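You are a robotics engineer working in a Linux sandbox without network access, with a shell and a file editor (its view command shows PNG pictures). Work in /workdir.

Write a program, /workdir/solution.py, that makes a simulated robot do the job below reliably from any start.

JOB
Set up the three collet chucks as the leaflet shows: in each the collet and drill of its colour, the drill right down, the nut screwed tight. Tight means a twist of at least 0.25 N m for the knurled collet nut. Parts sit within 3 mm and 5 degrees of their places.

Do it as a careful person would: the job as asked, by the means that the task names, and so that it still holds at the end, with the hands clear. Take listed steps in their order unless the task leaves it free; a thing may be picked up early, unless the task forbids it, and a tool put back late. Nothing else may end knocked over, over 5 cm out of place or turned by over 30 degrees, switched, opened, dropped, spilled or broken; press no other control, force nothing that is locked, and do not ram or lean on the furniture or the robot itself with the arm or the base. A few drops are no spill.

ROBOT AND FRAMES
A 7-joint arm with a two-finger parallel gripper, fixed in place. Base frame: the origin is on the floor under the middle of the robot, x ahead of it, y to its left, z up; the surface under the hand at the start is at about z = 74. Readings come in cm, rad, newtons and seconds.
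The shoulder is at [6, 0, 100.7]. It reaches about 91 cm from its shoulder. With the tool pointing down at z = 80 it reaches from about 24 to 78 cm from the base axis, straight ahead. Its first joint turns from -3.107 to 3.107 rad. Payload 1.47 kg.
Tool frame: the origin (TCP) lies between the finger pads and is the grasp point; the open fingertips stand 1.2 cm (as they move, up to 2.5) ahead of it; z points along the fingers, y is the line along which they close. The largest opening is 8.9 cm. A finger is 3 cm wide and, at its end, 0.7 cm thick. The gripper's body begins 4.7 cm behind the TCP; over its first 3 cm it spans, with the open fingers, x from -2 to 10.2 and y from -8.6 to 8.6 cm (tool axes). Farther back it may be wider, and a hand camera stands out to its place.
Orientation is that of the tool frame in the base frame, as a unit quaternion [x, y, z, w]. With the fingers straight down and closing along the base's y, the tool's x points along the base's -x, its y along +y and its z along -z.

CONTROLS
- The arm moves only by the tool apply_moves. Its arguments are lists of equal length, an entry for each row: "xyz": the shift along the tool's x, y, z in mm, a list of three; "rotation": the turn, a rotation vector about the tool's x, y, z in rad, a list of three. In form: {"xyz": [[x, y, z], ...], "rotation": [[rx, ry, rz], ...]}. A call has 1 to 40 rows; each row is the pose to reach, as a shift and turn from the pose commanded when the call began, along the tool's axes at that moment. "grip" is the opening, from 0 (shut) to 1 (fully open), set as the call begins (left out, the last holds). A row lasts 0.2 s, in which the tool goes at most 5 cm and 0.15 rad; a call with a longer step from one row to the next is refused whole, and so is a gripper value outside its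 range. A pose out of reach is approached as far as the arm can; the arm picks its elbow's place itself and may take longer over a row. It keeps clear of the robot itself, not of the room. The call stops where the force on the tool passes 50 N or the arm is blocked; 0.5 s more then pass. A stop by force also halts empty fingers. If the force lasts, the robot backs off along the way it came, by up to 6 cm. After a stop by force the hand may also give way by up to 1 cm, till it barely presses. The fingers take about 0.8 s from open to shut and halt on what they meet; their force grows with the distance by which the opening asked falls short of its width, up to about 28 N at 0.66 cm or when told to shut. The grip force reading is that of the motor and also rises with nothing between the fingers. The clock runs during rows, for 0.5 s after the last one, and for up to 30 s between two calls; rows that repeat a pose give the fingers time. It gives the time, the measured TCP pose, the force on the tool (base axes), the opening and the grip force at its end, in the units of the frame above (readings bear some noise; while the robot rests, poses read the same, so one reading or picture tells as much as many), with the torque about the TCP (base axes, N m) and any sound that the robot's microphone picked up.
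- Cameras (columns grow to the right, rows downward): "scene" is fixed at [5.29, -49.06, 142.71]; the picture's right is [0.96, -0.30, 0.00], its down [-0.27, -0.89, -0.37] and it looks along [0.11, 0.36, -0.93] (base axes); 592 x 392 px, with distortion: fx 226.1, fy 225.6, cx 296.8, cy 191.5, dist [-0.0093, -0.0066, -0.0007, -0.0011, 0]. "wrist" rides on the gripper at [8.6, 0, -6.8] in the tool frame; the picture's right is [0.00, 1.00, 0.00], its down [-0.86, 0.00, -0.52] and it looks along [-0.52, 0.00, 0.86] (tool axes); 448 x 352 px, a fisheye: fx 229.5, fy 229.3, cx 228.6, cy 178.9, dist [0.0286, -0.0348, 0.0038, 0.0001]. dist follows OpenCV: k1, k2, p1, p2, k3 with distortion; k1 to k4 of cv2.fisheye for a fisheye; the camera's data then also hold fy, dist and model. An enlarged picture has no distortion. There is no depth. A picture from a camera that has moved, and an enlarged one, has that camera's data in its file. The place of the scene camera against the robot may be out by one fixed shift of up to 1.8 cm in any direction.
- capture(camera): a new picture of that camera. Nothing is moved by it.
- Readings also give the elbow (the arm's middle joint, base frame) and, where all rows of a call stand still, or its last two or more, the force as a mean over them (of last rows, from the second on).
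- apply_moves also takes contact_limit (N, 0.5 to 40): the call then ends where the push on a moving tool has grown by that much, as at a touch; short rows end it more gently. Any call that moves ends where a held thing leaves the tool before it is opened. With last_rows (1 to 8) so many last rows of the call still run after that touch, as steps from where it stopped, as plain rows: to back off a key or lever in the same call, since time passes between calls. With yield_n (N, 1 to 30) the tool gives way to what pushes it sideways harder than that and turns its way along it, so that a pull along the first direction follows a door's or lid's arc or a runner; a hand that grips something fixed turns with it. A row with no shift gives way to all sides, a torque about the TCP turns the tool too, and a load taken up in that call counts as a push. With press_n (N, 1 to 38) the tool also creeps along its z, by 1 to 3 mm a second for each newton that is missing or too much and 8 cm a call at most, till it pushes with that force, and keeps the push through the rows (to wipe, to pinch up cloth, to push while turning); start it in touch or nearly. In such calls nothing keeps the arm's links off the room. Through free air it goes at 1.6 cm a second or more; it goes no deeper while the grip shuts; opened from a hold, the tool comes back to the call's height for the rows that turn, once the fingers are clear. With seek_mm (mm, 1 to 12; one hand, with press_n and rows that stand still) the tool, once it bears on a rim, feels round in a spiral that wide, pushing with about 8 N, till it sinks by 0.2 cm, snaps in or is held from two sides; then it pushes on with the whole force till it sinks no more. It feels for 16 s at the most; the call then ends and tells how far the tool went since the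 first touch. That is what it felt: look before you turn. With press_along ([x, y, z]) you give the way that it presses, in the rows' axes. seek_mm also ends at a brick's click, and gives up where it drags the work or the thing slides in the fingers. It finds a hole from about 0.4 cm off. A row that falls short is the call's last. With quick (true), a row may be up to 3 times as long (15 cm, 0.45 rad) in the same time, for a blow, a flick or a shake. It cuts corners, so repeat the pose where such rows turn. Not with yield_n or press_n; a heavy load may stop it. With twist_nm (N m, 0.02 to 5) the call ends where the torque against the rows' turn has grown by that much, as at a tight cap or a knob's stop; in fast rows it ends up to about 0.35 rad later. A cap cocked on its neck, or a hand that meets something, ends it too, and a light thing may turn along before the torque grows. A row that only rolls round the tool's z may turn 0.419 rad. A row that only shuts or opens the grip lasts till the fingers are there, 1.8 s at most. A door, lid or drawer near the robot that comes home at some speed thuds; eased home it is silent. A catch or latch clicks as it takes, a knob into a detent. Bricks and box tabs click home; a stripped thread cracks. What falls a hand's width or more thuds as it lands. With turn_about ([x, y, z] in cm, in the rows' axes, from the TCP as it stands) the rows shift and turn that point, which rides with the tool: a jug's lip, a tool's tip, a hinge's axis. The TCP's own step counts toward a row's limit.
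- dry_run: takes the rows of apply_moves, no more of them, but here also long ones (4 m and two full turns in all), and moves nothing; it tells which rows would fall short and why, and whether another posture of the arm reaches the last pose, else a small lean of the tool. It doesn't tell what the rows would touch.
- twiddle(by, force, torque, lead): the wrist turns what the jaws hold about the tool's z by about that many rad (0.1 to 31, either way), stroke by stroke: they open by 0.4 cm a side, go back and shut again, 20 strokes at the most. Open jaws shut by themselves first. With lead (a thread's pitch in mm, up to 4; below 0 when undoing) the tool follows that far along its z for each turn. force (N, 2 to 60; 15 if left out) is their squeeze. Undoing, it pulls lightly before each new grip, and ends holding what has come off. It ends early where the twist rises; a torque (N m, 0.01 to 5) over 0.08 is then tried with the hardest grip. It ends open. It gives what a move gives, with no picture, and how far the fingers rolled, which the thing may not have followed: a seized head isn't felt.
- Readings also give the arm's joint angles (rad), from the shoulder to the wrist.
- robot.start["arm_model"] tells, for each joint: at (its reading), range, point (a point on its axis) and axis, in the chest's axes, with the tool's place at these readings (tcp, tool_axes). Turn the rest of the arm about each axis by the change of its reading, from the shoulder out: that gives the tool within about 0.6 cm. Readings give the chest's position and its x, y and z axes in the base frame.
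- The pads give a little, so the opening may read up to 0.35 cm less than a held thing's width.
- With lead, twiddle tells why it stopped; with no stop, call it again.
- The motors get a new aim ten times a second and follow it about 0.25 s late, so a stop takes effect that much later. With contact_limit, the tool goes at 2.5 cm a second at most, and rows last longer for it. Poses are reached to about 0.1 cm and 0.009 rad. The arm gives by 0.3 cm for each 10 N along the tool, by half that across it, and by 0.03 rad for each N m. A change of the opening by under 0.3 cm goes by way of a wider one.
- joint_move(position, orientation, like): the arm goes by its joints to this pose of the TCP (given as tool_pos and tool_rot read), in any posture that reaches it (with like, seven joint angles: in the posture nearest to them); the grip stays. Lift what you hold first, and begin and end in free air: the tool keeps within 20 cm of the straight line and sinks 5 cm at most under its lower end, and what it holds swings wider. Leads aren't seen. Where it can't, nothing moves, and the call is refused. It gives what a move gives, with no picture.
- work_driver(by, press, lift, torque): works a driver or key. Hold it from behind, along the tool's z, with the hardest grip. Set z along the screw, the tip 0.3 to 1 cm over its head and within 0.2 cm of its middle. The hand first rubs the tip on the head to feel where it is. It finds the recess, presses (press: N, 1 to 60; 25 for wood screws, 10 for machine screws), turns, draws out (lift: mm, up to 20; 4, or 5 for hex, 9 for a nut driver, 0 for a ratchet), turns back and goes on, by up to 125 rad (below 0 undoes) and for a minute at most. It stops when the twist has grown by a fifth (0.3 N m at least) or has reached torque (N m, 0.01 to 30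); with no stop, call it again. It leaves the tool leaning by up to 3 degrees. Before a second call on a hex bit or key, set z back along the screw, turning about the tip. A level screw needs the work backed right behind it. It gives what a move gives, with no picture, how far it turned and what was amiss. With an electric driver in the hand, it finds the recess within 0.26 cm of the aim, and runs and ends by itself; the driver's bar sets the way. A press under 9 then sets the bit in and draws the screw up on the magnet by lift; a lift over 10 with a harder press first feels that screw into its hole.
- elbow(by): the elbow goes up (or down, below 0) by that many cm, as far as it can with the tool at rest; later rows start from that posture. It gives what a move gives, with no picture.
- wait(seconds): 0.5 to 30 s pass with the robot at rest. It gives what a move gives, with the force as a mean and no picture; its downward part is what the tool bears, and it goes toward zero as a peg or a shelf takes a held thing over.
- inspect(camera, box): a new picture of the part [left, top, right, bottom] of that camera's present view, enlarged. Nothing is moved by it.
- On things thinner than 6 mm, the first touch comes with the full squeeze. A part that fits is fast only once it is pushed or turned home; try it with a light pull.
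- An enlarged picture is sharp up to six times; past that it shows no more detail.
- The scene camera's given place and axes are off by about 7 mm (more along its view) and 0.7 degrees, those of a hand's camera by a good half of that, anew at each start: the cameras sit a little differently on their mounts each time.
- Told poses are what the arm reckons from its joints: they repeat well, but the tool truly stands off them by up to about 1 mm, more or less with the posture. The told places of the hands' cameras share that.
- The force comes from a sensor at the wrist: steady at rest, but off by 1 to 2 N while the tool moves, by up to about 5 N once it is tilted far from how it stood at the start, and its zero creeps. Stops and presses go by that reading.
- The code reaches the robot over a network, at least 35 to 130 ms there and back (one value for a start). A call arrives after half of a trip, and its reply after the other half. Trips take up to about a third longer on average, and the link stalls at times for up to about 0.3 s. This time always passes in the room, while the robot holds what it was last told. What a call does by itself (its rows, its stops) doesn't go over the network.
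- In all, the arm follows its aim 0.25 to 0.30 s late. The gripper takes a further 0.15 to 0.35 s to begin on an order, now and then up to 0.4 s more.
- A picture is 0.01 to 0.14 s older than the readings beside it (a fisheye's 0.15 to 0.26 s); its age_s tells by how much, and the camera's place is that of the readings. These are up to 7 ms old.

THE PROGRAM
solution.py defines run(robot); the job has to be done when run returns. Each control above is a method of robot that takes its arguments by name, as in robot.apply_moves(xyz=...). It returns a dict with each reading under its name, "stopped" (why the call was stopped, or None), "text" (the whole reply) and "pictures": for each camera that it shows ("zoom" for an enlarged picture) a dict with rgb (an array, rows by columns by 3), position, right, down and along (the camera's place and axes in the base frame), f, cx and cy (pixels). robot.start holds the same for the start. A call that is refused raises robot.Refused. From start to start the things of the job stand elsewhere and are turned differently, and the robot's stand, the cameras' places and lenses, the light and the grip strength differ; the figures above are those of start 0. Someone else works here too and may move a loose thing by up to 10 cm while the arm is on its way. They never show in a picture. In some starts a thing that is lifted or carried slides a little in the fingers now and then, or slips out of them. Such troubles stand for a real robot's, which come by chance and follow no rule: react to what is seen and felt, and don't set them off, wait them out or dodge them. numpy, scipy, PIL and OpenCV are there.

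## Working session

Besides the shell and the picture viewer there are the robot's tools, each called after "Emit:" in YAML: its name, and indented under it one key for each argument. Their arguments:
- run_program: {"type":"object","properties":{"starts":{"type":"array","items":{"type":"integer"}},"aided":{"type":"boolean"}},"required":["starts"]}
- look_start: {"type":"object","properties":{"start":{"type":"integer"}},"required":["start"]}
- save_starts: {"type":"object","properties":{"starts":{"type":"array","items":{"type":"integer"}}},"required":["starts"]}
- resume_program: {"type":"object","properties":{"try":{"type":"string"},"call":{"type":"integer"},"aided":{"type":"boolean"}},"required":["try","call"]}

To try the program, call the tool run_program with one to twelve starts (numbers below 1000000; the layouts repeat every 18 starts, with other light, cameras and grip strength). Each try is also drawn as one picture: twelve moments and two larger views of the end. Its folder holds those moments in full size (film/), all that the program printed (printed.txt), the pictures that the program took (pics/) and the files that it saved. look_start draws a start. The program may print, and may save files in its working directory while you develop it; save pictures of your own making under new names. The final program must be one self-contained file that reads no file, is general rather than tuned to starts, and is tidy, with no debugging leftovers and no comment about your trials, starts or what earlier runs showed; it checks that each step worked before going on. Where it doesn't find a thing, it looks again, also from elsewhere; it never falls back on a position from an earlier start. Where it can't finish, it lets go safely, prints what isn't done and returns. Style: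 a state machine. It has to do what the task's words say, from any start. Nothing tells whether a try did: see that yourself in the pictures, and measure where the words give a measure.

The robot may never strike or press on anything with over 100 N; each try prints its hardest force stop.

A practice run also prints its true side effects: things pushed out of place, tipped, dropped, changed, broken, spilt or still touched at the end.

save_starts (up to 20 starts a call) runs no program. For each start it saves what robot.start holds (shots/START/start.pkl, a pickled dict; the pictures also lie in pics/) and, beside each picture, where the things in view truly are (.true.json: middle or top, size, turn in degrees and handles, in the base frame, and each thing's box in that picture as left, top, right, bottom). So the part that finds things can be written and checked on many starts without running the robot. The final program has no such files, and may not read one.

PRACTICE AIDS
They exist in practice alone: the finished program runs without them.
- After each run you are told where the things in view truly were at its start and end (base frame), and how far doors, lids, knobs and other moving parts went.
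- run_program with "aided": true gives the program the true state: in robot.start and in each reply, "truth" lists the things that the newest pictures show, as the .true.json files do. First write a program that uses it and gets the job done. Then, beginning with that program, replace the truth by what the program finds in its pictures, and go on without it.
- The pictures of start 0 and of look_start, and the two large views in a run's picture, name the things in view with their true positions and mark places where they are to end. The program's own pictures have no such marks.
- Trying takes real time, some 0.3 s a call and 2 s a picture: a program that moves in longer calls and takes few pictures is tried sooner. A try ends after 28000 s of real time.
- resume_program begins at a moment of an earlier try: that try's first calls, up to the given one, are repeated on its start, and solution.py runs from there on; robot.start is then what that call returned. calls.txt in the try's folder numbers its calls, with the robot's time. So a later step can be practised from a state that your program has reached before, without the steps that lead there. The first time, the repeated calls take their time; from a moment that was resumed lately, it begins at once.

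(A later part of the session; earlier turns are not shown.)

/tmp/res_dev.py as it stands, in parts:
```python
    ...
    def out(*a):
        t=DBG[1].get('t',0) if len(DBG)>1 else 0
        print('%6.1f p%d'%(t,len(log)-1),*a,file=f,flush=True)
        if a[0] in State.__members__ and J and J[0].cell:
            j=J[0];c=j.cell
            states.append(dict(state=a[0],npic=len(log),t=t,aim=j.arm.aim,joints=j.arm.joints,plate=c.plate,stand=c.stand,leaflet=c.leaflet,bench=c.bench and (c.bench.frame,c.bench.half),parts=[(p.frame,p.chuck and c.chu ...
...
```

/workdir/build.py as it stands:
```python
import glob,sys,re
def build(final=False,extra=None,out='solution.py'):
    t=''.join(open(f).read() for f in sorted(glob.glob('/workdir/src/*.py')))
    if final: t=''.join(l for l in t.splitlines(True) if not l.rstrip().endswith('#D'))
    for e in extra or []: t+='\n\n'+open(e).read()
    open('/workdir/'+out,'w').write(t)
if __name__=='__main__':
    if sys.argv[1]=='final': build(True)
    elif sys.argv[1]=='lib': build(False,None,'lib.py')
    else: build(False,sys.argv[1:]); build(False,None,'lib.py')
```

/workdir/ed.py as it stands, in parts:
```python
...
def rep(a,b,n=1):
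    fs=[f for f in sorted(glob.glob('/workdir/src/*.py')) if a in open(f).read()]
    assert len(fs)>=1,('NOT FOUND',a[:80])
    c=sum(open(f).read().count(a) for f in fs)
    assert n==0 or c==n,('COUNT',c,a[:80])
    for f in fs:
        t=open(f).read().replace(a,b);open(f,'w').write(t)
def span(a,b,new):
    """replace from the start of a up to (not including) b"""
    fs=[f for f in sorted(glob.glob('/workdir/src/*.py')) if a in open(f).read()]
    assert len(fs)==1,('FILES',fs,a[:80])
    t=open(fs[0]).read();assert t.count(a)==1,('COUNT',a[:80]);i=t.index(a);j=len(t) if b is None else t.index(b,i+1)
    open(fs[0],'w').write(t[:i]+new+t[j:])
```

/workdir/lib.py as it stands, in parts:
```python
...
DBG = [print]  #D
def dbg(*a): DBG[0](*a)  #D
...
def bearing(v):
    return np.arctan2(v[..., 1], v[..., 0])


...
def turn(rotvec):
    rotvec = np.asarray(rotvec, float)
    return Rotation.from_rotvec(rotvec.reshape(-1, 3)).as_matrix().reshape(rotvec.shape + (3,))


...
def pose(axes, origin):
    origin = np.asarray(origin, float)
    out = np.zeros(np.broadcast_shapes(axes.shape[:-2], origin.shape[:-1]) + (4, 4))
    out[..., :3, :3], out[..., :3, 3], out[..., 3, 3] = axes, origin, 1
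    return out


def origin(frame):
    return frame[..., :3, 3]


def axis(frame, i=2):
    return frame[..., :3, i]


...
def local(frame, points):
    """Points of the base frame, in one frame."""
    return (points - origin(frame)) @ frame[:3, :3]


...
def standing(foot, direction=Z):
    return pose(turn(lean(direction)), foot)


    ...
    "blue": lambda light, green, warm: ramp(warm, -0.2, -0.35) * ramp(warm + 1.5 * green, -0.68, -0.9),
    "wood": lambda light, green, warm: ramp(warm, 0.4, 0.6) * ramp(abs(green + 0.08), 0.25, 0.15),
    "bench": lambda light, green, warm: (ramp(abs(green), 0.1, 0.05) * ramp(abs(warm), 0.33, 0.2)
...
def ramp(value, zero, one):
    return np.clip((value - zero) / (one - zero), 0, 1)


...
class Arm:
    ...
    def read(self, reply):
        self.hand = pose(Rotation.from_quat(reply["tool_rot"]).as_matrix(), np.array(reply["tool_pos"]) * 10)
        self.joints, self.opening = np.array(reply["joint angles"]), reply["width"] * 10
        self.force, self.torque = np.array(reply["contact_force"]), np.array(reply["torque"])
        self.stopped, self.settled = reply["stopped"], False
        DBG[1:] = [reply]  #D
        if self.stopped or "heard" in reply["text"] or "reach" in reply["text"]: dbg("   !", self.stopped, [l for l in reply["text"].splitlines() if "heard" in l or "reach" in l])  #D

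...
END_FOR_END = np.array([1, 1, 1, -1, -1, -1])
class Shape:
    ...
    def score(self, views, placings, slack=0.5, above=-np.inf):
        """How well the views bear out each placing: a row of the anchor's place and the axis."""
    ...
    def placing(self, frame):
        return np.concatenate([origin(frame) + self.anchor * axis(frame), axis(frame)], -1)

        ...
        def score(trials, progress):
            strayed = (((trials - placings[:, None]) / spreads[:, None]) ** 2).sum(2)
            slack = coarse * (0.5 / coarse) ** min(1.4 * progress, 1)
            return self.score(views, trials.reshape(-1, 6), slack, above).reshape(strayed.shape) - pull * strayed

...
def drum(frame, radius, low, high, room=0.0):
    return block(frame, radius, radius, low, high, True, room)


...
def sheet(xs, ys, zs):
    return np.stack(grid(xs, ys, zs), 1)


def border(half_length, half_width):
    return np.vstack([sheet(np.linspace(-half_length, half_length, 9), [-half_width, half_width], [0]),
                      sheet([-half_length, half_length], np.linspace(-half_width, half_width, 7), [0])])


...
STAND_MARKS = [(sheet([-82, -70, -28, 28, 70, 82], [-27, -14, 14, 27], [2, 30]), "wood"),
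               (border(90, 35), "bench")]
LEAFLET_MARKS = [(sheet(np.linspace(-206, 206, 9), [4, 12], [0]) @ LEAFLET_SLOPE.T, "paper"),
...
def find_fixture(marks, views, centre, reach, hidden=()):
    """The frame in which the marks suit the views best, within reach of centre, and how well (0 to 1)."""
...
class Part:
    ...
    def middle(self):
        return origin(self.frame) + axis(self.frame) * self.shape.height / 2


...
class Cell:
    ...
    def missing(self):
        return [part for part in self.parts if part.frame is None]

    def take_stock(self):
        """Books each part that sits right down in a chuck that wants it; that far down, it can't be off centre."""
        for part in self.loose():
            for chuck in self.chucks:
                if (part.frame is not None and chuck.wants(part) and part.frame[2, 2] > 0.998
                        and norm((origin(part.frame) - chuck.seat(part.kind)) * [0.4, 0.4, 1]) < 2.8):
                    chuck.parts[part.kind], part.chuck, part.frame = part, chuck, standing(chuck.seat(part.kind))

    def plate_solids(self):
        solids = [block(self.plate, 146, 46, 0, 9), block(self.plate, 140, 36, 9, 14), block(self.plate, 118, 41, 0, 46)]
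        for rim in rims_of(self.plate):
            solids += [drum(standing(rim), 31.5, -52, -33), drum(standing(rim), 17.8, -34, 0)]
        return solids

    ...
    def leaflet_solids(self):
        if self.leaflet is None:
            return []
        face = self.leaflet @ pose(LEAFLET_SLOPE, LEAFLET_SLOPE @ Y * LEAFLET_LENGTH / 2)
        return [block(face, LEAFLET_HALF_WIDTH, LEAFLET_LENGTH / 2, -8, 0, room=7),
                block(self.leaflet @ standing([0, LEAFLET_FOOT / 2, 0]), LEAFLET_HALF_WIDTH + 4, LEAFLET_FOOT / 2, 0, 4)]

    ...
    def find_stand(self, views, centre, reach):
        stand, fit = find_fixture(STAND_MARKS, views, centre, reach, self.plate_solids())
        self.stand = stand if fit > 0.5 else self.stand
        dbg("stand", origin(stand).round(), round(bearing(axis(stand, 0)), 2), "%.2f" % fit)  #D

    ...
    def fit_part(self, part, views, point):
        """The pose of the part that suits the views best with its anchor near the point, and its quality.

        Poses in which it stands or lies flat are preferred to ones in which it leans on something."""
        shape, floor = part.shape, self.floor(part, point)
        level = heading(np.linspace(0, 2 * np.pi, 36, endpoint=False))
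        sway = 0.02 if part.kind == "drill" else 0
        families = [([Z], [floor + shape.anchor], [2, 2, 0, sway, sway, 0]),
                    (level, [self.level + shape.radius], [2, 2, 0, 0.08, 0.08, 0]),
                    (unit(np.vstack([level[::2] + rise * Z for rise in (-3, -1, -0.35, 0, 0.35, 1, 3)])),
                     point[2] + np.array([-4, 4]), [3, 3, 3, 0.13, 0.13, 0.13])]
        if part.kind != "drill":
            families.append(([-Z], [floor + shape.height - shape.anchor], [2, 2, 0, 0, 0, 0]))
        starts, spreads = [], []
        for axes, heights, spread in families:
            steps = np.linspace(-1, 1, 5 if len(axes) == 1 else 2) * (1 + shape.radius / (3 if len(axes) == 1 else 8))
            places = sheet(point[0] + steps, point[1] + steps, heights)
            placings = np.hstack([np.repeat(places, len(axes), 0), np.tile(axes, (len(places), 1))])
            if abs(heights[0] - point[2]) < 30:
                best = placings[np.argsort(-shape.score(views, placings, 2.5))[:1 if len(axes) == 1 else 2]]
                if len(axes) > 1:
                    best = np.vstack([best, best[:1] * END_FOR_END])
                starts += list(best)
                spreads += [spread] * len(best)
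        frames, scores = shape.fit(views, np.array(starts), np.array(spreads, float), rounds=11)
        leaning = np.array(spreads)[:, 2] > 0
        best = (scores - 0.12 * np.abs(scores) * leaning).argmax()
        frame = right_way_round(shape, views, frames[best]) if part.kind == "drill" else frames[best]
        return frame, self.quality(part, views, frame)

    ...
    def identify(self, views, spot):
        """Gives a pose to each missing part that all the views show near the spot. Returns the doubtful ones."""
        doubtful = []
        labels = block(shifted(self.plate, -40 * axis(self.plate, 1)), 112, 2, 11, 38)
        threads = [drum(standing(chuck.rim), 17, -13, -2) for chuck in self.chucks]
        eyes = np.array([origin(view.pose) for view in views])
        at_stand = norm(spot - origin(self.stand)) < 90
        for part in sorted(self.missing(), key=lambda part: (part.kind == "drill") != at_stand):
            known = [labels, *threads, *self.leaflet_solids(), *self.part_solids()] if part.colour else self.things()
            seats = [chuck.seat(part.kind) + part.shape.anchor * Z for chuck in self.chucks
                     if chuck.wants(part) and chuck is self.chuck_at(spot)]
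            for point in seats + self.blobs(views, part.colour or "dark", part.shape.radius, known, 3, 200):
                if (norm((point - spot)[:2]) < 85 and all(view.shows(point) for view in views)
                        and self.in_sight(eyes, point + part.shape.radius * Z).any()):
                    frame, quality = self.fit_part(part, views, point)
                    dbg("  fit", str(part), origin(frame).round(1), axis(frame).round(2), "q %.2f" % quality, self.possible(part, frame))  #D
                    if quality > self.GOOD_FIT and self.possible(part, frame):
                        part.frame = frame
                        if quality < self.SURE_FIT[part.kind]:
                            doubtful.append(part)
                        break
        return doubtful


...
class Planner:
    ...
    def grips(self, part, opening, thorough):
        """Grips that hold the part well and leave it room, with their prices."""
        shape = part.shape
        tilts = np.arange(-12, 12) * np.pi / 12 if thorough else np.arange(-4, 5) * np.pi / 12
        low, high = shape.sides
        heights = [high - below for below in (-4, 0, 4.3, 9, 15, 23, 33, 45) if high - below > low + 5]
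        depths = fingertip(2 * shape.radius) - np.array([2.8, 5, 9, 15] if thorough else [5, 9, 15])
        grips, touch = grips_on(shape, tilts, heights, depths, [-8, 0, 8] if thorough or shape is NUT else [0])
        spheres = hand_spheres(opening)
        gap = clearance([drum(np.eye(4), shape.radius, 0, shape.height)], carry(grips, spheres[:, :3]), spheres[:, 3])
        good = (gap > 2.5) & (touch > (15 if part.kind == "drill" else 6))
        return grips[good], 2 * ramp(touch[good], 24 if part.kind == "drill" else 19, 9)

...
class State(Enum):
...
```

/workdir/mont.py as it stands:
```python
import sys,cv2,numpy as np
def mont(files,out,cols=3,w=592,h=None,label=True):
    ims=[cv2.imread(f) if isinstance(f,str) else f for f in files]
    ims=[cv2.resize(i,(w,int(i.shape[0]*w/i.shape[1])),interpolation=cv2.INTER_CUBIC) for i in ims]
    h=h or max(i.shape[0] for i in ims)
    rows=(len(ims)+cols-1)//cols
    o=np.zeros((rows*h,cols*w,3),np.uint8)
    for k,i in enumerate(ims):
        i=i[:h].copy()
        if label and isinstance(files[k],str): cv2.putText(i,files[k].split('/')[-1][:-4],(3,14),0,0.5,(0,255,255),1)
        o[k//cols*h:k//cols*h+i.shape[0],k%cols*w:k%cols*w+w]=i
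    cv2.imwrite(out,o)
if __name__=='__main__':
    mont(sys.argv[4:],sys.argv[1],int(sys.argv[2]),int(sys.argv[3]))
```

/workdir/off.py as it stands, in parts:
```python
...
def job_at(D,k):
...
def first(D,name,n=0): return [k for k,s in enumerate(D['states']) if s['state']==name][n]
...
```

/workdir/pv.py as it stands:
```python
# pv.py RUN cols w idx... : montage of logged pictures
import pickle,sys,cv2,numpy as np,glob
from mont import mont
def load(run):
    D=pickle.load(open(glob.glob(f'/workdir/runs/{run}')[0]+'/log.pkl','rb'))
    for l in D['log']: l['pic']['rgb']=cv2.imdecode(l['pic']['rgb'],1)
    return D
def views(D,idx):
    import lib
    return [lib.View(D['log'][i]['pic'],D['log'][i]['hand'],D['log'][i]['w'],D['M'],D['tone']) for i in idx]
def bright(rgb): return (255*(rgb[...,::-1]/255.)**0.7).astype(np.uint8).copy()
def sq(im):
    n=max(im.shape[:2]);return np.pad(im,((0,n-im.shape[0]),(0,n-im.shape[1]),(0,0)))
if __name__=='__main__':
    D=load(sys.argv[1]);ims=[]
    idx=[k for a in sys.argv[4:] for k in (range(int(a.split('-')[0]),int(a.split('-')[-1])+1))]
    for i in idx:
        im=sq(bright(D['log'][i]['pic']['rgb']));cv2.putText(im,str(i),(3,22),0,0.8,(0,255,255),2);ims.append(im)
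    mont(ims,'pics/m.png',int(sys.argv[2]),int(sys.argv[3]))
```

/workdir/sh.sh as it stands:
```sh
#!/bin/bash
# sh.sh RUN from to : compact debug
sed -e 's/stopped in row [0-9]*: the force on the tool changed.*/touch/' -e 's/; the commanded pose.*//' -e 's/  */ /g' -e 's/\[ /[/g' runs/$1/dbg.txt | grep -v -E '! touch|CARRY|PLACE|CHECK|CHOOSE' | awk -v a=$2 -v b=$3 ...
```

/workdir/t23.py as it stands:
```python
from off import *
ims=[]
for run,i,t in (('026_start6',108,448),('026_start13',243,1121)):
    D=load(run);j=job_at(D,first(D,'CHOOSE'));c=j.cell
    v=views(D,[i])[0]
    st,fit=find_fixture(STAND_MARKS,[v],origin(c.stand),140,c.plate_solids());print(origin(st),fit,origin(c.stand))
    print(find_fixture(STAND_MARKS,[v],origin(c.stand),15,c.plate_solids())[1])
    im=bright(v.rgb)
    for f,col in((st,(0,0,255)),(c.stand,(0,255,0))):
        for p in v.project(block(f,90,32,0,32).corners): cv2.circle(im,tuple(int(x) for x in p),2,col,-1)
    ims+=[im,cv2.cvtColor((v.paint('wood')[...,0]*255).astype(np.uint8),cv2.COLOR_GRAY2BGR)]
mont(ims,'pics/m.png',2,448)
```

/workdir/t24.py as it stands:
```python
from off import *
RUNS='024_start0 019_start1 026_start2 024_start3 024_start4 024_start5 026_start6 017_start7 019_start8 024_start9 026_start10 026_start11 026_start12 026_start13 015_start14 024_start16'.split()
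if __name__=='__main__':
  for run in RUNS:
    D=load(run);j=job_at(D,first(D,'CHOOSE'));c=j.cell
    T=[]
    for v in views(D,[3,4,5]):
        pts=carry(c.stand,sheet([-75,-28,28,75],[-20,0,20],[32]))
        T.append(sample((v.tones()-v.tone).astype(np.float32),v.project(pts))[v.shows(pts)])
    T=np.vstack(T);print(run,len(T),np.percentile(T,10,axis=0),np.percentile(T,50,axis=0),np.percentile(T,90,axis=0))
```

```bash
cd /workdir && cat ed.py && sed -i 's/ 015_start14//' t24.py && python3 - <<'EOF'
from ed import *
rep('ramp(warm, 0.4, 0.6) * ramp(abs(green + 0.08), 0.25, 0.15)','ramp(warm, 0.28, 0.45) * ramp(abs(green + 0.1), 0.2, 0.1)')
rep('''               (border(90, 35), "bench")]''','''               (np.vstack([border(90, 35), border(110, 55)]), "bench")]''')
EOF
python3 build.py dev.py; python3 t23.py; cat > t25.py <<'EOF'
from off import *
from t24 import RUNS
for run in RUNS:
    D=load(run);j=job_at(D,first(D,'CHOOSE'));c=j.cell
    n=D['states'][first(D,'CALIBRATE')]['npic']
    st,fit=find_fixture(STAND_MARKS,views(D,range(3,n)),origin(c.plate),600,c.plate_solids())
    b=local(c.plate,c.bench.corners)
    print(run,origin(st-c.stand),'%.2f %.2f'%(np.sin(bearing(axis(st,0))-bearing(axis(c.stand,0))),fit),'bench',b.min(0)[:2].round(),b.max(0)[:2].round(),'sh',local(c.plate,c.shoulder)[:2].round(),'stand',local(c.plate,origin(st))[:2].round(),'leaf',local(c.plate,origin(c.leaflet))[:2].round())
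EOF
python3 t25.py
```

```text
import glob
def rep(a,b,n=1):
    fs=[f for f in sorted(glob.glob('/workdir/src/*.py')) if a in open(f).read()]
    assert len(fs)>=1,('NOT FOUND',a[:80])
    c=sum(open(f).read().count(a) for f in fs)
    assert n==0 or c==n,('COUNT',c,a[:80])
    for f in fs:
        t=open(f).read().replace(a,b);open(f,'w').write(t)
def span(a,b,new):
    """replace from the start of a up to (not including) b"""
    fs=[f for f in sorted(glob.glob('/workdir/src/*.py')) if a in open(f).read()]
    assert len(fs)==1,('FILES',fs,a[:80])
    t=open(fs[0]).read();assert t.count(a)==1,('COUNT',a[:80]);i=t.index(a);j=len(t) if b is None else t.index(b,i+1)
    open(fs[0],'w').write(t[:i]+new+t[j:])
[ 141.35 -663.83  740.06] 0.75908667 [ 142.99 -667.65  740.06]
0.7590471
[ 580.9  -403.46  740.83] 0.7956001 [ 576.3  -406.85  740.83]
0.7953156
024_start0 [-0.76 -0.82  0.  ] -0.00 0.83 bench [-598. -366.] [610. 490.] sh [-233. -618.] stand [ 209. -114.] leaf [-32. 220.]
019_start1 [ 2.86 -3.85  0.  ] -0.00 0.82 bench [-594. -366.] [610. 482.] sh [-189. -551.] stand [261. -46.] leaf [ 55. 236.]
026_start2 [-0.65  1.54  0.  ] 0.02 0.79 bench [-598. -366.] [610. 486.] sh [-182. -569.] stand [287.  48.] leaf [ 56. 143.]
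024_start3 [ 4.72 -0.8   0.  ] 0.02 0.77 bench [-594. -366.] [610. 482.] sh [-191. -550.] stand [ 305. -117.] leaf [ 88. 193.]
024_start4 [-4.58 -9.95  0.  ] 0.05 0.74 bench [-582. -370.] [606. 486.] sh [-232. -568.] stand [335. -54.] leaf [-60. 214.]
024_start5 [1.25 2.63 0.  ] -0.00 0.82 bench [-598. -370.] [610. 494.] sh [-233. -567.] stand [ 266. -105.] leaf [-148.  195.]
026_start6 [-2.61 -0.09  0.  ] -0.00 0.81 bench [-594. -366.] [610. 494.] sh [-183. -617.] stand [233. -89.] leaf [-98. 192.]
017_start7 [0.22 1.44 0.  ] 0.05 0.75 bench [-594. -370.] [614. 490.] sh [  10. -550.] stand [272. -40.] leaf [-58. 204.]
019_start8 [-0.78  0.72  0.  ] 0.01 0.75 bench [-594. -370.] [614. 478.] sh [ -92. -550.] stand [261.  92.] leaf [ 88. 191.]
024_start9 [1.96 0.2  0.  ] 0.07 0.78 bench [-590. -366.] [618. 486.] sh [-192. -550.] stand [325. -90.] leaf [75. 89.]
026_start10 [ 2.32 -4.58  0.  ] 0.06 0.72 bench [-594. -374.] [614. 478.] sh [-189. -550.] stand [246.  72.] leaf [127. 235.]
026_start11 [-0.79  1.44  0.  ] 0.00 0.79 bench [-594. -366.] [610. 494.] sh [-132. -568.] stand [322.  17.] leaf [ 37. 182.]
026_start12 [-4.04 -3.51  0.  ] 0.01 0.79 bench [-598. -370.] [606. 486.] sh [-232. -566.] stand [323. -73.] leaf [ 22. 211.]
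026_start13 [ 5.29 -1.72  0.  ] -0.01 0.78 bench [-598. -366.] [610. 494.] sh [ -90. -550.] stand [318. -28.] leaf [-72. 235.]
024_start16 [ 3.36 -7.18  0.  ] -0.05 0.72 bench [-578. -370.] [602. 486.] sh [-190. -549.] stand [251. -45.] leaf [ 16. 169.]
```

```bash
cd /workdir && python3 -c "
import json,glob
T=json.load(open(glob.glob('shots/4/pics/*scene*.true.json')[0]))
T=T if isinstance(T,list) else T.get('things',T)
for t in T: print({k:v for k,v in t.items() if k not in('box',)})
" | cut -c1-220
```

```text
{'name': 'red-banded collet', 'centre': [29.8, -38.8, 76.0], 'size': [2.6, 2.6, 4.1], 'yaw': -71.0, 'tilt': 0, 'foot_top_z': [74.0, 78.1]}
{'name': 'red-banded drill', 'centre': [-2.4, -79.2, 79.3], 'size': [0.8, 0.8, 9.4], 'yaw': -149.0, 'tilt': 0, 'foot_top_z': [74.6, 84.0]}
{'name': 'yellow-banded collet', 'centre': [48.2, -28.1, 76.0], 'size': [2.6, 2.6, 4.1], 'yaw': -139.0, 'tilt': 0, 'foot_top_z': [74.0, 78.1]}
{'name': 'yellow-banded drill', 'centre': [7.0, -73.6, 79.9], 'size': [1.0, 1.0, 10.6], 'yaw': -149.0, 'tilt': 0, 'foot_top_z': [74.6, 85.2]}
{'name': 'blue-banded collet', 'centre': [35.8, -34.7, 76.0], 'size': [2.6, 2.6, 4.1], 'yaw': 125.0, 'tilt': 0, 'foot_top_z': [74.0, 78.1]}
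{'name': 'blue-banded drill', 'centre': [2.3, -76.4, 80.4], 'size': [1.2, 1.2, 11.6], 'yaw': -149.0, 'tilt': 0, 'foot_top_z': [74.6, 86.2]}
{'name': 'knurled collet nut', 'centre': [45.4, -35.7, 75.4], 'size': [4.6, 4.6, 2.9], 'yaw': -87.0, 'tilt': 0, 'foot_top_z': [74.0, 76.9]}
{'name': 'knurled collet nut', 'centre': [53.7, -42.4, 75.4], 'size': [4.6, 4.6, 2.9], 'yaw': -99.0, 'tilt': 0, 'foot_top_z': [74.0, 76.9]}
{'name': 'knurled collet nut', 'centre': [59.1, -26.7, 75.4], 'size': [4.6, 4.6, 2.9], 'yaw': -155.0, 'tilt': 0, 'foot_top_z': [74.0, 76.9]}
```

```bash
cd /workdir && cat > t25.py <<'EOF'
from off import *
from t24 import RUNS
import json,glob
W=lib.STAND_MARKS[0]
alts={'two':[W,(np.vstack([border(90,35),border(110,55)]),'bench')],
 'one':[W,(border(90,35),'bench')],
 'tall':[(sheet([-82,-70,-28,28,70,82],[-27,-14,14,27],[2,30]),'wood'),(np.vstack([border(89,34),border(89,34)+32*Z]),'bench')],
 'tall+':[(sheet([-82,-70,-28,28,70,82],[-27,-14,14,27],[2,30]),'wood'),(np.vstack([border(82,27)+2*Z,border(82,27)+30*Z]),'wood'),(np.vstack([border(89,34),border(89,34)+32*Z]),'bench'),(border(115,60),'bench')]}
print(list(alts))
for run in RUNS:
    D=load(run);j=job_at(D,first(D,'CHOOSE'));c=j.cell
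    T=json.load(open(glob.glob('shots/%s/pics/*scene*.true.json'%run.split('start')[1])[0]))
    p=np.array([t['centre'] for t in T if 'drill' in t['name']])*10
    if len(p)<3: continue
    d=np.linalg.svd((p-p.mean(0))[:,:2])[2][0];true=pose(turn(bearing(d)*Z),p.mean(0))
    n=D['states'][first(D,'CALIBRATE')]['npic'];V=views(D,range(3,n+1));out=[]
    for k,m in alts.items():
        st,fit=find_fixture(m,V,origin(c.plate),600,c.plate_solids())
        out.append('%5.1f %5.1f %5.2f (%.2f)'%(*local(true,origin(st))[:2],np.sin(2*(bearing(axis(st,0))-bearing(d)))/2,fit))
    print(run.ljust(12),' | '.join(out))
EOF
python3 t25.py
```

```text
['two', 'one', 'tall', 'tall+']Traceback (most recent call last):
  File "/workdir/t25.py", line 13, in <module>
    p=np.array([t['centre'] for t in T if 'drill' in t['name']])*10
                                                     ~^^^^^^^^
TypeError: string indices must be integers, not 'str'
```

```bash
cd /workdir && sed -i "s/^    p=np.array(\[t\['centre'\]/    T=T if isinstance(T,list) else T['things']\n&/" t25.py && python3 t25.py
```

```text
['two', 'one', 'tall', 'tall+']
024_start0     0.1  -1.0  0.01 (0.83) |   0.5  -1.2  0.01 (0.74) |   0.8   0.1  0.00 (0.76) |   0.5  -0.1  0.00 (0.83)
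019_start1    -1.6   1.0 -0.00 (0.82) |  -1.6   1.0 -0.01 (0.74) |  -1.2   0.5 -0.01 (0.74) |  -1.5   0.7 -0.00 (0.80)
026_start2    -4.4  -1.6  0.00 (0.79) |  -4.3  -2.7  0.02 (0.71) |  -2.4   0.5 -0.00 (0.70) |  -3.7  -0.9 -0.00 (0.77)
024_start3    -0.9  -1.5  0.01 (0.77) |  -1.1   0.9 -0.03 (0.67) |  -0.5  -1.3  0.01 (0.68) |  -0.9  -1.7  0.01 (0.77)
024_start4    -1.6   0.2  0.03 (0.74) |  11.5   0.3  0.00 (0.67) |   1.7   4.1 -0.00 (0.65) |   1.5   1.1  0.03 (0.72)
024_start5    -0.7   1.0 -0.01 (0.82) |  -0.9   1.3 -0.01 (0.75) |  -0.4   0.9 -0.01 (0.77) |  -1.1   0.5 -0.01 (0.82)
026_start6    -1.5  -0.9  0.01 (0.81) |  -0.6  -2.4  0.02 (0.72) |  -0.7   0.5  0.00 (0.75) |  -0.8   0.2  0.01 (0.82)
017_start7    -2.3   0.9  0.01 (0.76) |  -3.2   3.2 -0.03 (0.67) |  -2.3   0.8  0.00 (0.65) |  -2.3   0.8  0.01 (0.73)
019_start8    -0.4   0.4  0.01 (0.77) |  -1.3   0.2 -0.00 (0.71) |  -0.8   1.1  0.00 (0.68) |  -0.8   0.8  0.00 (0.75)
024_start9    -5.5  -0.2 -0.01 (0.78) |  -5.5  -0.1 -0.01 (0.69) |  -5.2   1.8  0.01 (0.68) |  -4.8   0.5  0.01 (0.77)
026_start10   -1.9   1.1  0.01 (0.73) |   2.4   0.6  0.00 (0.66) |   2.1   1.3  0.01 (0.65) |  -4.5   1.3  0.01 (0.71)
026_start11   -2.0  -1.2  0.01 (0.79) |  -1.8  -1.2  0.01 (0.70) |  -1.7  -1.1  0.01 (0.68) |  -1.9  -0.8  0.01 (0.76)
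026_start12    0.4   0.4 -0.00 (0.79) |   0.5   0.8 -0.01 (0.71) |   3.2  -0.5 -0.00 (0.73) |   0.2  -0.4  0.00 (0.79)
026_start13   -1.6  -0.4 -0.00 (0.78) |  -2.8  -0.2 -0.00 (0.70) |  -0.2  -0.2  0.01 (0.72) |  -0.1  -0.7  0.01 (0.79)
024_start16    1.9   1.9  0.01 (0.72) |   3.1   1.2 -0.01 (0.67) |   3.1   3.0  0.01 (0.67) |   1.6   2.4  0.02 (0.71)
```

```bash
cd /workdir && cat > t26.py <<'EOF'
from off import *
for run,t,idx,ci in (('026_start2',142.4,[45,46],0),('026_start2',308.1,[88,89],1),('026_start2',308.1,[90,91],0)):
    D=load(run);k=min((k for k,s in enumerate(D['states']) if s['state']=='SURVEY'),key=lambda k:abs(D['states'][k]['t']-t))
    j=job_at(D,k);c=j.cell
    print(run,idx);c.identify(views(D,idx),c.chucks[ci].rim+10*Z)
EOF
python3 - <<'EOF'
from ed import *
rep('''        threads = [drum(standing(chuck.rim), 17, -13, -2) for chuck in self.chucks]
''','')
rep('[labels, *threads, *self.leaflet_solids()','[labels, *self.leaflet_solids()')
rep('self.stand = stand if fit > 0.5 else','self.stand = stand if fit > 0.6 else')
rep('[2.8, 5, 9, 15] if thorough','[2.4, 5, 9, 15] if thorough')
EOF
python3 build.py dev.py; python3 t26.py
```

```text
026_start2 [45, 46]
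  fit red collet [ 404.9 -466.   823.8] [-0.65 -0.28  0.71] q 0.47 True
  fit red collet [ 376.6 -462.2  840.8] [ 0.67 -0.73  0.15] q 0.52 True
026_start2 [88, 89]
  fit yellow collet [ 313.6 -525.1  853.8] [ 0.85 -0.42 -0.31] q 0.36 True
  fit yellow collet [ 324.8 -519.9  843. ] [ 0.54 -0.82  0.2 ] q 0.82 True
026_start2 [90, 91]
  fit red collet [ 370.2 -467.3  853.6] [ 0.82 -0.49 -0.3 ] q 0.36 True
  fit red collet [ 379.6 -465.6  841.6] [ 0.59 -0.76  0.27] q 0.83 True
  fit yellow collet [ 323.8 -519.2  844. ] [ 0.57 -0.81  0.15] q 0.82 True
```

```bash
cd /workdir && python3 pv.py 026_start2 3 330 45 46 88 89 90 91
```

```text
(no output)
```

View /workdir/pics/m.png

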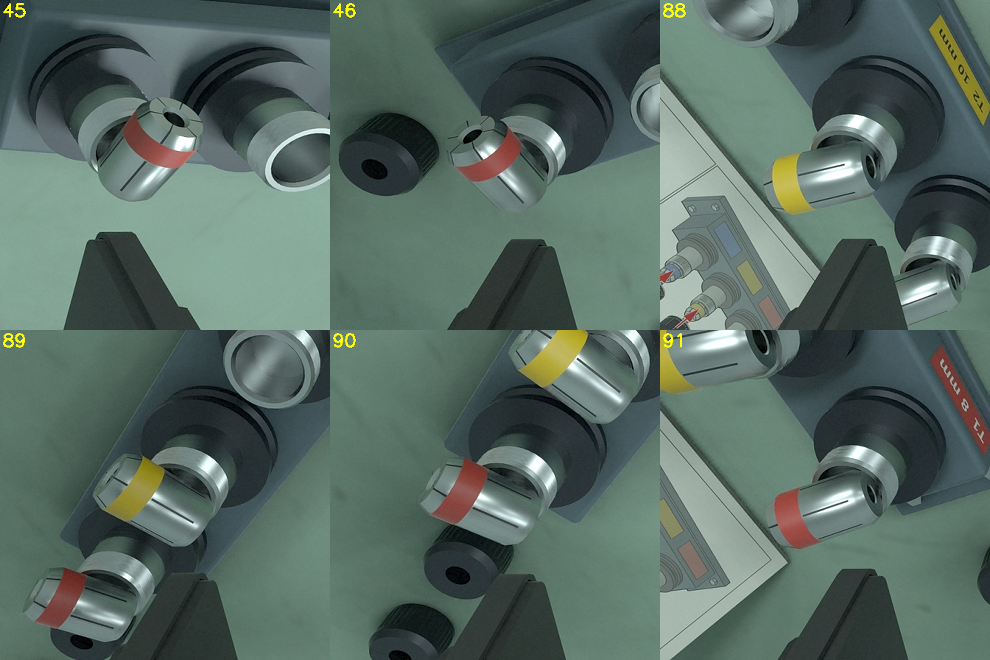

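```bash
cd /workdir && cat > t27.py <<'EOF'
# replays every logged examination that produced a fit in the run
from off import *
import sys,re,glob
for path in sorted(p for a in sys.argv[1:] for p in glob.glob('runs/'+a)):
    run=path[5:];D=load(run);L=open(path+'/dbg.txt').read().splitlines();k=-1;seen=0
    for n,l in enumerate(L):
        w=l.split()
        if len(w)>2 and w[2] in State.__members__:
            k+=1
            if w[2]=='SURVEY': j=job_at(D,k);c=j.cell;seen+=1
        if len(w)>2 and w[2]=='examine' and seen>1 and ' fit ' in L[n+1]:
            spot=np.array([float(x) for x in re.findall(r'-?\d+\.?\d*',l.split('examine')[1])])
            a,b=int(w[1][1:])+1,int(L[n+1].split()[1][1:])
            old=[]
            for m in L[n+1:]:
                if ' fit ' not in m: break
                old.append(float(m.split(' q ')[1].split()[0]))
            msgs=[];lib.DBG[0]=lambda *a:msgs.append(a)
            miss=c.missing();t0=time.time();c.identify(views(D,range(a,b+1)),spot);c.take_stock()
            print(run,a,'old',old,'new',[float(m[4][2:]) for m in msgs],*['%s %s %s'%(p,local(c.plate,p.middle()).round(),axis(p.frame).round(2)) for p in miss if p.frame is not None],'%.1fs'%(time.time()-t0),flush=True)
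EOF
python3 - <<'EOF'
from ed import *
span('        starts, spreads = [], []\n','        leaning = np.array(spreads)','''        starts, spreads = [], []
        for axes, heights, spread in families:
            steps = np.linspace(-1, 1, 5 if len(axes) == 1 else 3) * (1 + shape.radius / (3 if len(axes) == 1 else 5))
            places = sheet(point[0] + steps, point[1] + steps, heights)
            placings = np.hstack([np.repeat(places, len(axes), 0), np.tile(axes, (len(places), 1))])
            if abs(heights[0] - point[2]) < 30:
                best = placings[np.argsort(-shape.score(views, placings, 2.5))[:1 if len(axes) == 1 else 3]]
                if len(axes) > 1:
                    best = np.vstack([best, best[:1] * END_FOR_END])
                starts += list(best)
                spreads += [spread] * len(best)
        frames, _ = shape.fit(views, np.array(starts), np.array(spreads), rounds=7)
        frames, scores = shape.fit(views, shape.placing(frames), 0.6 * np.array(spreads))
''')
rep('point[2] + np.array([-4, 4])','point[2] + np.array([-6, 0, 6])')
EOF
python3 build.py dev.py; export OMP_NUM_THREADS=1 OPENBLAS_NUM_THREADS=1; python3 t27.py '026_start2' '026_start6' 026_start10 > /tmp/a.txt 2>&1 & python3 t27.py '026_start1[123]' 024_start4 024_start5 024_start16 > /tmp/b.txt 2>&1; wait; cat /tmp/a.txt /tmp/b.txt | sed -e 's/  */ /g; s/_start/_/'
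```

```text
026_10 45 old [0.29, 0.6] new [] 0.0s
026_10 63 old [0.88] new [] 0.0s
026_10 79 old [0.8] new [] 0.0s
026_10 101 old [0.77] new [] 0.0s
026_10 119 old [0.8] new [] 0.0s
026_10 132 old [0.77] new [] 0.0s
026_10 148 old [0.76] new [] 0.0s
026_10 160 old [0.85] new [] 0.0s
026_10 168 old [0.83] new [] 0.0s
026_10 177 old [0.86] new [] 0.0s
026_10 189 old [0.79] new [] 0.0s
026_10 198 old [0.89] new [] 0.0s
026_10 212 old [0.81] new [] 0.0s
026_10 221 old [0.28] new [0.03] 1.0s
026_2 45 old [0.47, 0.38] new [0.43, 0.82] red collet [-77. 6. 107.] [ 0.61 -0.75 0.25] 2.1s
026_2 88 old [0.36, 0.82] new [] 0.0s
026_2 90 old [0.36, 0.83] new [] 0.0s
026_2 107 old [0.85] new [] 0.0s
026_2 129 old [0.87] new [] 0.0s
026_2 147 old [0.82] new [] 0.0s
026_2 161 old [0.87] new [] 0.0s
026_2 174 old [0.81] new [] 0.0s
026_6 42 old [0.85] new [] 0.0s
026_6 57 old [0.0] new [0.0] 1.2s
026_6 94 old [0.82] new [] 0.1s
026_6 98 old [0.0] new [0.0] 1.2s
026_6 176 old [0.0] new [0.0] 1.1s
026_6 178 old [0.0] new [0.0] 1.2s
024_16 49 old [0.86] new [] 0.0s
024_16 68 old [0.82] new [] 0.0s
024_16 87 old [0.69] new [] 0.0s
024_16 103 old [0.87] new [] 0.0s
024_4 74 old [0.89] new [] 0.2s
024_4 76 old [0.86] new [] 0.1s
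024_4 80 old [0.0] new [0.0] 0.9s
024_4 118 old [0.0] new [0.0] 1.2s
024_4 156 old [0.0] new [0.0] 1.3s
024_4 194 old [0.0] new [0.0] 1.0s
024_5 49 old [0.83] new [] 0.0s
024_5 63 old [0.85] new [] 0.0s
024_5 90 old [0.72] new [] 0.0s
024_5 103 old [0.87] new [] 0.0s
026_11 42 old [0.68] new [] 0.0s
026_11 91 old [0.72] new [] 0.0s
026_11 109 old [0.85] new [] 0.0s
026_11 161 old [0.0, 0.83] new [] 0.0s
026_11 177 old [0.86] new [] 0.0s
026_12 50 old [0.0] new [0.0] 1.3s
026_12 90 old [0.81] new [] 0.1s
026_12 96 old [0.0] new [0.0] 0.9s
026_12 140 old [0.83] new [] 0.1s
026_12 146 old [0.0] new [0.0] 0.9s
026_12 186 old [0.83] new [] 0.2s
026_12 198 old [0.0] new [0.0] 1.1s
026_12 236 old [0.8] new [] 0.2s
026_12 244 old [0.0] new [0.0] 1.2s
026_12 313 old [0.02] new [0.03] 1.2s
026_12 315 old [0.0] new [0.0] 1.2s
026_13 46 old [0.82] new [] 0.0s
026_13 62 old [0.84] new [] 0.0s
026_13 64 old [0.86] new [] 0.0s
026_13 81 old [0.61] new [] 0.0s
026_13 99 old [0.84] new [] 0.0s
026_13 113 old [0.84] new [] 0.0s
026_13 129 old [0.83] new [] 0.0s
026_13 145 old [0.81] new [] 0.0s
026_13 165 old [0.85] new [] 0.0s
026_13 183 old [0.86] new [] 0.0s
026_13 199 old [0.83] new [] 0.0s
026_13 216 old [0.0] new [0.0] 1.5s
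026_13 252 old [0.66] new [] 0.1s
026_13 261 old [0.0] new [0.0] 1.5s
```

```bash
cd /workdir && sed -i 's/k=-1;seen/k=-2;seen/' t27.py; export OMP_NUM_THREADS=1 OPENBLAS_NUM_THREADS=1; python3 t27.py '026_start2' '026_start6' 026_start10 > /tmp/a.txt 2>&1 & python3 t27.py '026_start1[123]' 024_start4 024_start5 024_start16 > /tmp/b.txt 2>&1; wait; cat /tmp/a.txt /tmp/b.txt | grep -v 'old \[0.0[0-9]*\] new \[0.0' | sed -e 's/  */ /g; s/_start/_/'
```

```text
026_10 45 old [0.29, 0.6] new [0.43, 0.79] red collet [-78. 6. 107.] [ 0.97 -0.03 0.23] 2.4s
026_10 63 old [0.88] new [0.88] yellow collet [-243. -58. 20.] [ 0. -0. 1.] 1.4s
026_10 79 old [0.8] new [0.8] blue collet [ 56. -219. 13.] [ 0.95 -0.33 -0. ] 1.3s
026_10 101 old [0.77] new [0.77] red drill [-78. -85. 47.] [-0. -0. 1.] 1.1s
026_10 119 old [0.8] new [0.8] yellow drill [ 9. -115. 4.] [-0.99 -0.1 -0. ] 1.5s
026_10 132 old [0.77] new [0.77] yellow drill [ 10. -115. 5.] [-0.99 -0.11 -0. ] 1.5s
026_10 148 old [0.76] new [0.76] blue drill [ 89. -122. 6.] [-1. 0. -0.] 1.8s
026_10 160 old [0.85] new [0.85] nut [-206. 351. 14.] [-0. 0. -1.] 0.7s
026_10 168 old [0.83] new [0.83] nut [-216. 190. 15.] [ 0. 0. -1.] 1.2s
026_10 177 old [0.86] new [0.89] nut [-292. 188. 13.] [ 0.01 -0.01 -1. ] 1.2s
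026_10 189 old [0.79] new [0.79] nut [-69. -66. 23.] [ 0.8 -0.61 0. ] 1.5s
026_10 198 old [0.89] new [0.89] nut [-102. -196. 14.] [0. 0. 1.] 1.8s
026_10 212 old [0.81] new [0.87] nut [ 12. -328. 13.] [ 0.01 -0. -1. ] 1.3s
026_10 221 old [0.28] new [0.03] 1.1s
026_2 45 old [0.47, 0.38] new [0.43, 0.82] red collet [-77. 6. 107.] [ 0.61 -0.75 0.25] 2.1s
026_2 88 old [0.36, 0.82] new [0.67] yellow collet [ 1. 5. 107.] [ 0.62 -0.78 0.09] 1.4s
026_2 90 old [0.36, 0.83] new [0.76] red collet [-77. 5. 108.] [ 0.62 -0.76 0.2 ] 1.4s
026_2 107 old [0.85] new [0.85] blue collet [ 80. -108. 13.] [-0.59 0.81 -0. ] 1.8s
026_2 129 old [0.87] new [0.87] yellow drill [ 106. -133. 5.] [ 0.68 -0.74 0. ] 2.1s
026_2 147 old [0.82] new [0.82] blue drill [-282. -179. 6.] [ 0.8 -0.6 0. ] 1.8s
026_2 161 old [0.87] new [0.91] nut [-213. -2. 15.] [-0.01 -0.01 1. ] 1.3s
026_2 174 old [0.81] new [0.81] nut [ -30. -102. 14.] [ 0. -0. 1.] 1.4s
026_6 42 old [0.85] new [0.85] red collet [-278. -144. 20.] [ 0. -0. 1.] 1.3s
026_6 94 old [0.82] new [0.82] yellow collet [ -20. -162. 20.] [-0. 0. -1.] 1.4s
024_16 49 old [0.86] new [0.86] red collet [-213. -123. 20.] [ 0. -0. 1.] 1.6s
024_16 68 old [0.82] new [0.82] blue collet [112. -82. 13.] [-0.08 -1. 0. ] 1.4s
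024_16 87 old [0.69] new [0.69] blue drill [252. -44. 64.] [ 0. -0. 1.] 1.4s
024_16 103 old [0.87] new [0.87] nut [-424. 41. 14.] [ 0. -0. 1.] 1.2s
024_4 74 old [0.89] new [] 0.2s
024_4 76 old [0.86] new [] 0.2s
024_5 49 old [0.83] new [0.83] yellow collet [-477. 83. 13.] [ 0.77 -0.64 0. ] 1.5s
024_5 63 old [0.85] new [0.85] yellow collet [-480. 81. 13.] [ 0.76 -0.64 -0. ] 1.4s
024_5 90 old [0.72] new [0.72] nut [-77. -83. 14.] [ 0. -0. 1.] 1.5s
024_5 103 old [0.87] new [0.87] nut [-297. 113. 14.] [0. 0. 1.] 1.5s
026_11 42 old [0.68] new [0.68] red collet [-70. -85. 13.] [ 0.93 -0.36 0. ] 1.5s
026_11 91 old [0.72] new [0.84] yellow collet [ 10. -122. 13.] [-0.32 0.95 -0. ] 1.6s
026_11 109 old [0.85] new [0.85] blue collet [ 95. -119. 13.] [ 0.81 -0.58 -0. ] 1.5s
026_11 161 old [0.0, 0.83] new [0.0, 0.84] yellow drill [ -1. -27. 115.] [0. 0. 1.] 2.4s
026_11 177 old [0.86] new [0.86] nut [ -15. -192. 14.] [ 0. -0. 1.] 1.1s
026_12 90 old [0.81] new [0.81] yellow collet [ 49. -264. 13.] [ 0.91 -0.42 0. ] 1.7s
026_12 140 old [0.83] new [0.83] blue collet [ 99. -137. 21.] [-0. 0. -1.] 1.5s
026_12 186 old [0.83] new [0.83] blue collet [ 100. -135. 20.] [ 0. 0. -1.] 2.0s
026_12 236 old [0.8] new [0.8] blue collet [ 130. -168. 13.] [-0.16 0.99 0. ] 1.8s
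026_13 46 old [0.82] new [0.82] red collet [-119. -218. 20.] [0. 0. 1.] 1.7s
026_13 62 old [0.84] new [0.84] red collet [-100. -170. 13.] [ 0.92 0.38 -0. ] 1.5s
026_13 64 old [0.86] new [] 0.0s
026_13 81 old [0.61] new [0.61] yellow collet [ 35. -64. 21.] [-0. 0. -1.] 1.6s
026_13 99 old [0.84] new [0.84] yellow collet [ 67. -104. 20.] [ 0. -0. 1.] 1.4s
026_13 113 old [0.84] new [0.84] yellow collet [ 50. -109. 13.] [-0.55 -0.83 -0. ] 1.2s
026_13 129 old [0.83] new [0.83] blue collet [ 9. -152. 13.] [ 0.93 -0.35 -0. ] 1.4s
026_13 145 old [0.81] new [0.81] blue collet [ 204. -140. 13.] [ 0.55 0.83 -0. ] 1.3s
026_13 165 old [0.85] new [0.85] red drill [ -48. -124. 4.] [-0.36 0.93 -0. ] 1.6s
026_13 183 old [0.86] new [0.86] red drill [ -47. -124. 4.] [-0.36 0.93 0. ] 1.5s
026_13 199 old [0.83] new [0.15, 0.83] yellow drill [-114. -218. 5.] [ 0.76 0.66 -0. ] 3.0s
026_13 252 old [0.66] new [0.74] nut [134. 69. 22.] [-0.66 0.75 0.01] 1.3s
```

```bash
cd /workdir && ./sh.sh 026_start13 170 720 170 | grep -v -E 'confirm.*q 0.[6-9]|examine|GRASP|SURVEY' | head -60; echo;  ./sh.sh 026_start12 600 1200 170 | grep -v -E 'confirm.*q 0.[6-9]|examine|GRASP|SURVEY|q 0.00' | head -24
```

```text
 182.7 p47 fit red collet [392.3 28.9 740.8] [0. -0. 1.] q 0.82 True
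 182.7 p47 plan False 14 0 6.8 grip [0. 0. 52.] pick [0. 0. 0.48] place [0. 0. 0.54] 4
 188.2 p48 pregrasp [0. 0.1 0.1] q 0.93
 192.8 p48 gripped 25.5 [-0.2 -0.2 -0.1] [0.1 0.2 0.5]
 194.9 p48 ! stopped in row 8: the held thing left the tool
 194.9 p48 LOST 0.0 [-89. -126. 106.]
 203.6 p50 confirm blue collet [-0.3 -0.2 -0. ] q 0.00
 206.3 p51 confirm blue collet [-2. 1.8 0. ] q 0.00
 246.5 p63 fit red collet [420.8 2.6 753.8] [0.92 0.38 0. ] q 0.84 True
 251.8 p65 fit blue collet [433.6 75.8 753.8] [0.88 0.47 0. ] q 0.86 True
 251.8 p65 plan True 14 0 6.6 grip [-17. 0. 49.] pick [-0.1 0.24 0.34] place [0.65 -1.13 0.56] 6
 256.9 p66 pregrasp [0.3 -0. 0.1] q 0.91
 262.0 p66 gripped 26.0 [0.1 0. 0. ] [0. -0. 0.4]
 269.3 p67 inhand [1.3 -0.3 1.1] [0.002 0. 0.006] q 0.91
 272.4 p67 down [0.6 1. -0.1] [0. 0.3 -0.2] 26.0
 281.2 p68 plan False 14 0 4.4 grip [0. 0. 52.] pick [0. 0. 0.57] place [0. 0. 0.67] 4
 284.8 p69 pregrasp [-0.4 0.5 -0.1] q 0.94
 290.2 p69 gripped 26.0 [0.1 -0.1 -0.1] [0.2 0.7 0.4]
 296.9 p69 DROP yellow collet yellow 49 [([36.0, -64.0, 19.0], 180)]
 296.9 p69 LOST 30.4 [-1. 0. 160.]
 347.4 p82 fit yellow collet [545.9 -125.5 781.8] [-0. -0. -1.] q 0.61 True
 351.6 p83 plan True 14 0 5.5 grip [21. 0. 10.] pick [0.49 -0.92 0.74] place [0.43 -0.3 -1.61] 2
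 362.1 p84 pregrasp [0.4 0.4 0.1] q 0.58
 366.7 p84 gripped 25.2 [0.6 -0.4 0.3] [-0.5 0.5 -0.4]
 373.2 p85 inhand [-0.4 0.1 -1. ] [0.004 -0. 0.006] q 0.40
 375.4 p85 down [-0.1 -0.1 -0.2] [0.4 -0.1 -0.1] 25.2
 380.5 p86 plan True 14 0 6.7 grip [17. 0. 49.] pick [-0.22 0.15 -1.68] place [0.93 -0.93 -2.19] 4
 385.6 p87 pregrasp [-0.3 -0.6 -0.2] q 0.84
 390.1 p87 gripped 25.2 [0.1 0.3 0.1] [-0.1 -0.2 0.3]
 394.4 p87 ! stopped in row 19: the held thing left the tool
 394.4 p87 LOST 0.0 [13. -93. 139.]
 438.6 p100 fit yellow collet [506.2 -156.6 740.8] [0. -0. 1.] q 0.84 True
 438.6 p100 plan False 14 0 4.6 grip [0. 0. 52.] pick [0. 0. -0.81] place [0. 0. -0.9] 4
 442.4 p101 pregrasp [-0.1 -0.3 0.1] q 0.92
 447.0 p101 gripped 25.2 [0.4 -0.1 0. ] [-0.2 0.6 -0.3]
 449.7 p101 ! stopped in row 11: the held thing left the tool
 449.7 p101 LOST 0.0 [0. -78. 162.]
 495.3 p114 fit yellow collet [511.9 -123. 753.8] [-0.55 -0.83 -0. ] q 0.84 True
 495.3 p114 plan True 14 0 8.7 grip [-17. 0. 49.] pick [0.22 -0.15 -1.83] place [0.65 -1.13 0.69] 4
 501.6 p115 pregrasp [0.1 -0.8 0.2] q 0.89
 507.0 p115 gripped 25.2 [0.1 -0.6 -0.1] [0.2 -0.5 0.2]
 515.1 p116 inhand [0.9 -0. 0.7] [0.001 0.001 0.002] q 0.90
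 518.3 p116 down [0.1 -0.4 0.5] [0.4 -0.6 0.1] 25.2
 527.4 p117 plan True 14 0 6.7 grip [-17. 0. 49.] pick [-0.13 0.23 0.29] place [0.34 -1.26 0.54] 6
 532.3 p118 pregrasp [0.9 0. -0.1] q 0.91
 536.9 p118 gripped 25.2 [0.1 0. 0. ] [-0.2 -0.2 0. ]
 545.4 p118 DROP blue collet blue 53 [([9.0, -152.0, 12.0], 90)]
 545.4 p118 LOST 29.6 [82. -17. 157.]
 596.6 p130 fit blue collet [438.9 -91.7 753.8] [0.93 -0.35 -0. ] q 0.83 True
 596.6 p130 plan True 14 0 2.7 grip [-21. 0. 19.] pick [0.09 0.24 -0.15] place [-0.21 0.15 1.51] 2
 605.0 p131 pregrasp [0.1 -0.4 0.3] q 0.85
 609.7 p131 gripped 26.0 [0.1 -0.2 0.2] [0.3 0.7 -0.2]
 613.9 p132 inhand [0.1 -0.1 -0.4] [0.001 0.001 0.004] q 0.90
 616.0 p132 down [0.6 0.2 0.1] [0.9 -0.4 -0.1] 26.0
 621.5 p133 plan True 14 0 6.5 grip [-17. 0. 49.] pick [-0.21 0.15 1.46] place [1.13 -0.65 1.34] 4
 626.7 p134 pregrasp [0.1 0.1 0.1] q 0.90
 631.1 p134 gripped 25.2 [0.5 -0.4 0.1] [0.2 -0.2 -0.5]
 633.0 p134 ! stopped in row 7: the held thing left the tool
 633.0 p134 LOST 0.0 [164. -116. 88.]
 673.3 p146 fit blue collet [458.6 -311.5 753.8] [0.55 0.83 0. ] q 0.81 True

 615.6 p141 fit blue collet [130.4 -537.8 781.7] [0. 0. -1.] q 0.83 True
 676.6 p160 stand [14. -761. 741.] 1.31 0.56
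 732.9 p174 plan True 14 0 4.1 grip [19. 0. 10.] pick [-0.72 0.76 -1.08] place [0.52 0.03 -0.11] 2
 743.9 p175 pregrasp [-0.3 -0.5 0. ] q 0.42
 749.4 p175 gripped 25.1 [-0.4 -0.6 0.1] [-0.4 0.8 0.1]
 751.4 p175 ! stopped in row 7: the held thing left the tool
 751.4 p175 LOST 0.0 [88. -142. 79.]
 798.4 p187 fit blue collet [131.3 -539.6 781.7] [-0. 0. -1.] q 0.83 True
 879.9 p209 stand [-58. -817. 741.] 3.0 0.48
 939.1 p223 plan True 14 0 4.1 grip [19. 0. 10.] pick [-0.71 0.77 -1.1 ] place [0.52 0.03 -0.11] 2
 953.8 p224 pregrasp [-0.2 -0.9 0. ] q 0.43
 958.8 p224 gripped 25.7 [-0.2 -0.3 0.7] [0.5 0.4 -0.6]
 964.0 p225 inhand [-1. -0. -0.9] [0.004 0. 0.007] q 0.11
 964.0 p225 LOST 0.0 [129. -169. 53.]
1007.7 p237 fit blue collet [89.9 -558.7 753.7] [-0.16 0.99 -0. ] q 0.80 True
1088.4 p257 stand [20. -736. 741.] 1.32 0.65
1152.1 p271 plan True 14 0 1.3 grip [22. 0. 13.] pick [-0. -0. -0.] place [0. 0. -0.11] 2
1169.6 p272 pregrasp [-0.2 -0.6 -0.1] q 0.87
1174.4 p272 gripped 25.1 [-0.4 0.8 0.8] [0. -0.2 0.1]
1177.5 p273 inhand [-0. 0.4 0.5] [0. -0.001 0.01 ] q 0.85
1179.7 p273 down [0. -0.4 -0.4] [-0.2 1. 0.9] 25.1
1185.6 p274 plan True 14 0 1.2 grip [22. 0. 13.] pick [-0. -0. -0.12] place [0. 0. -0.11] 2
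```

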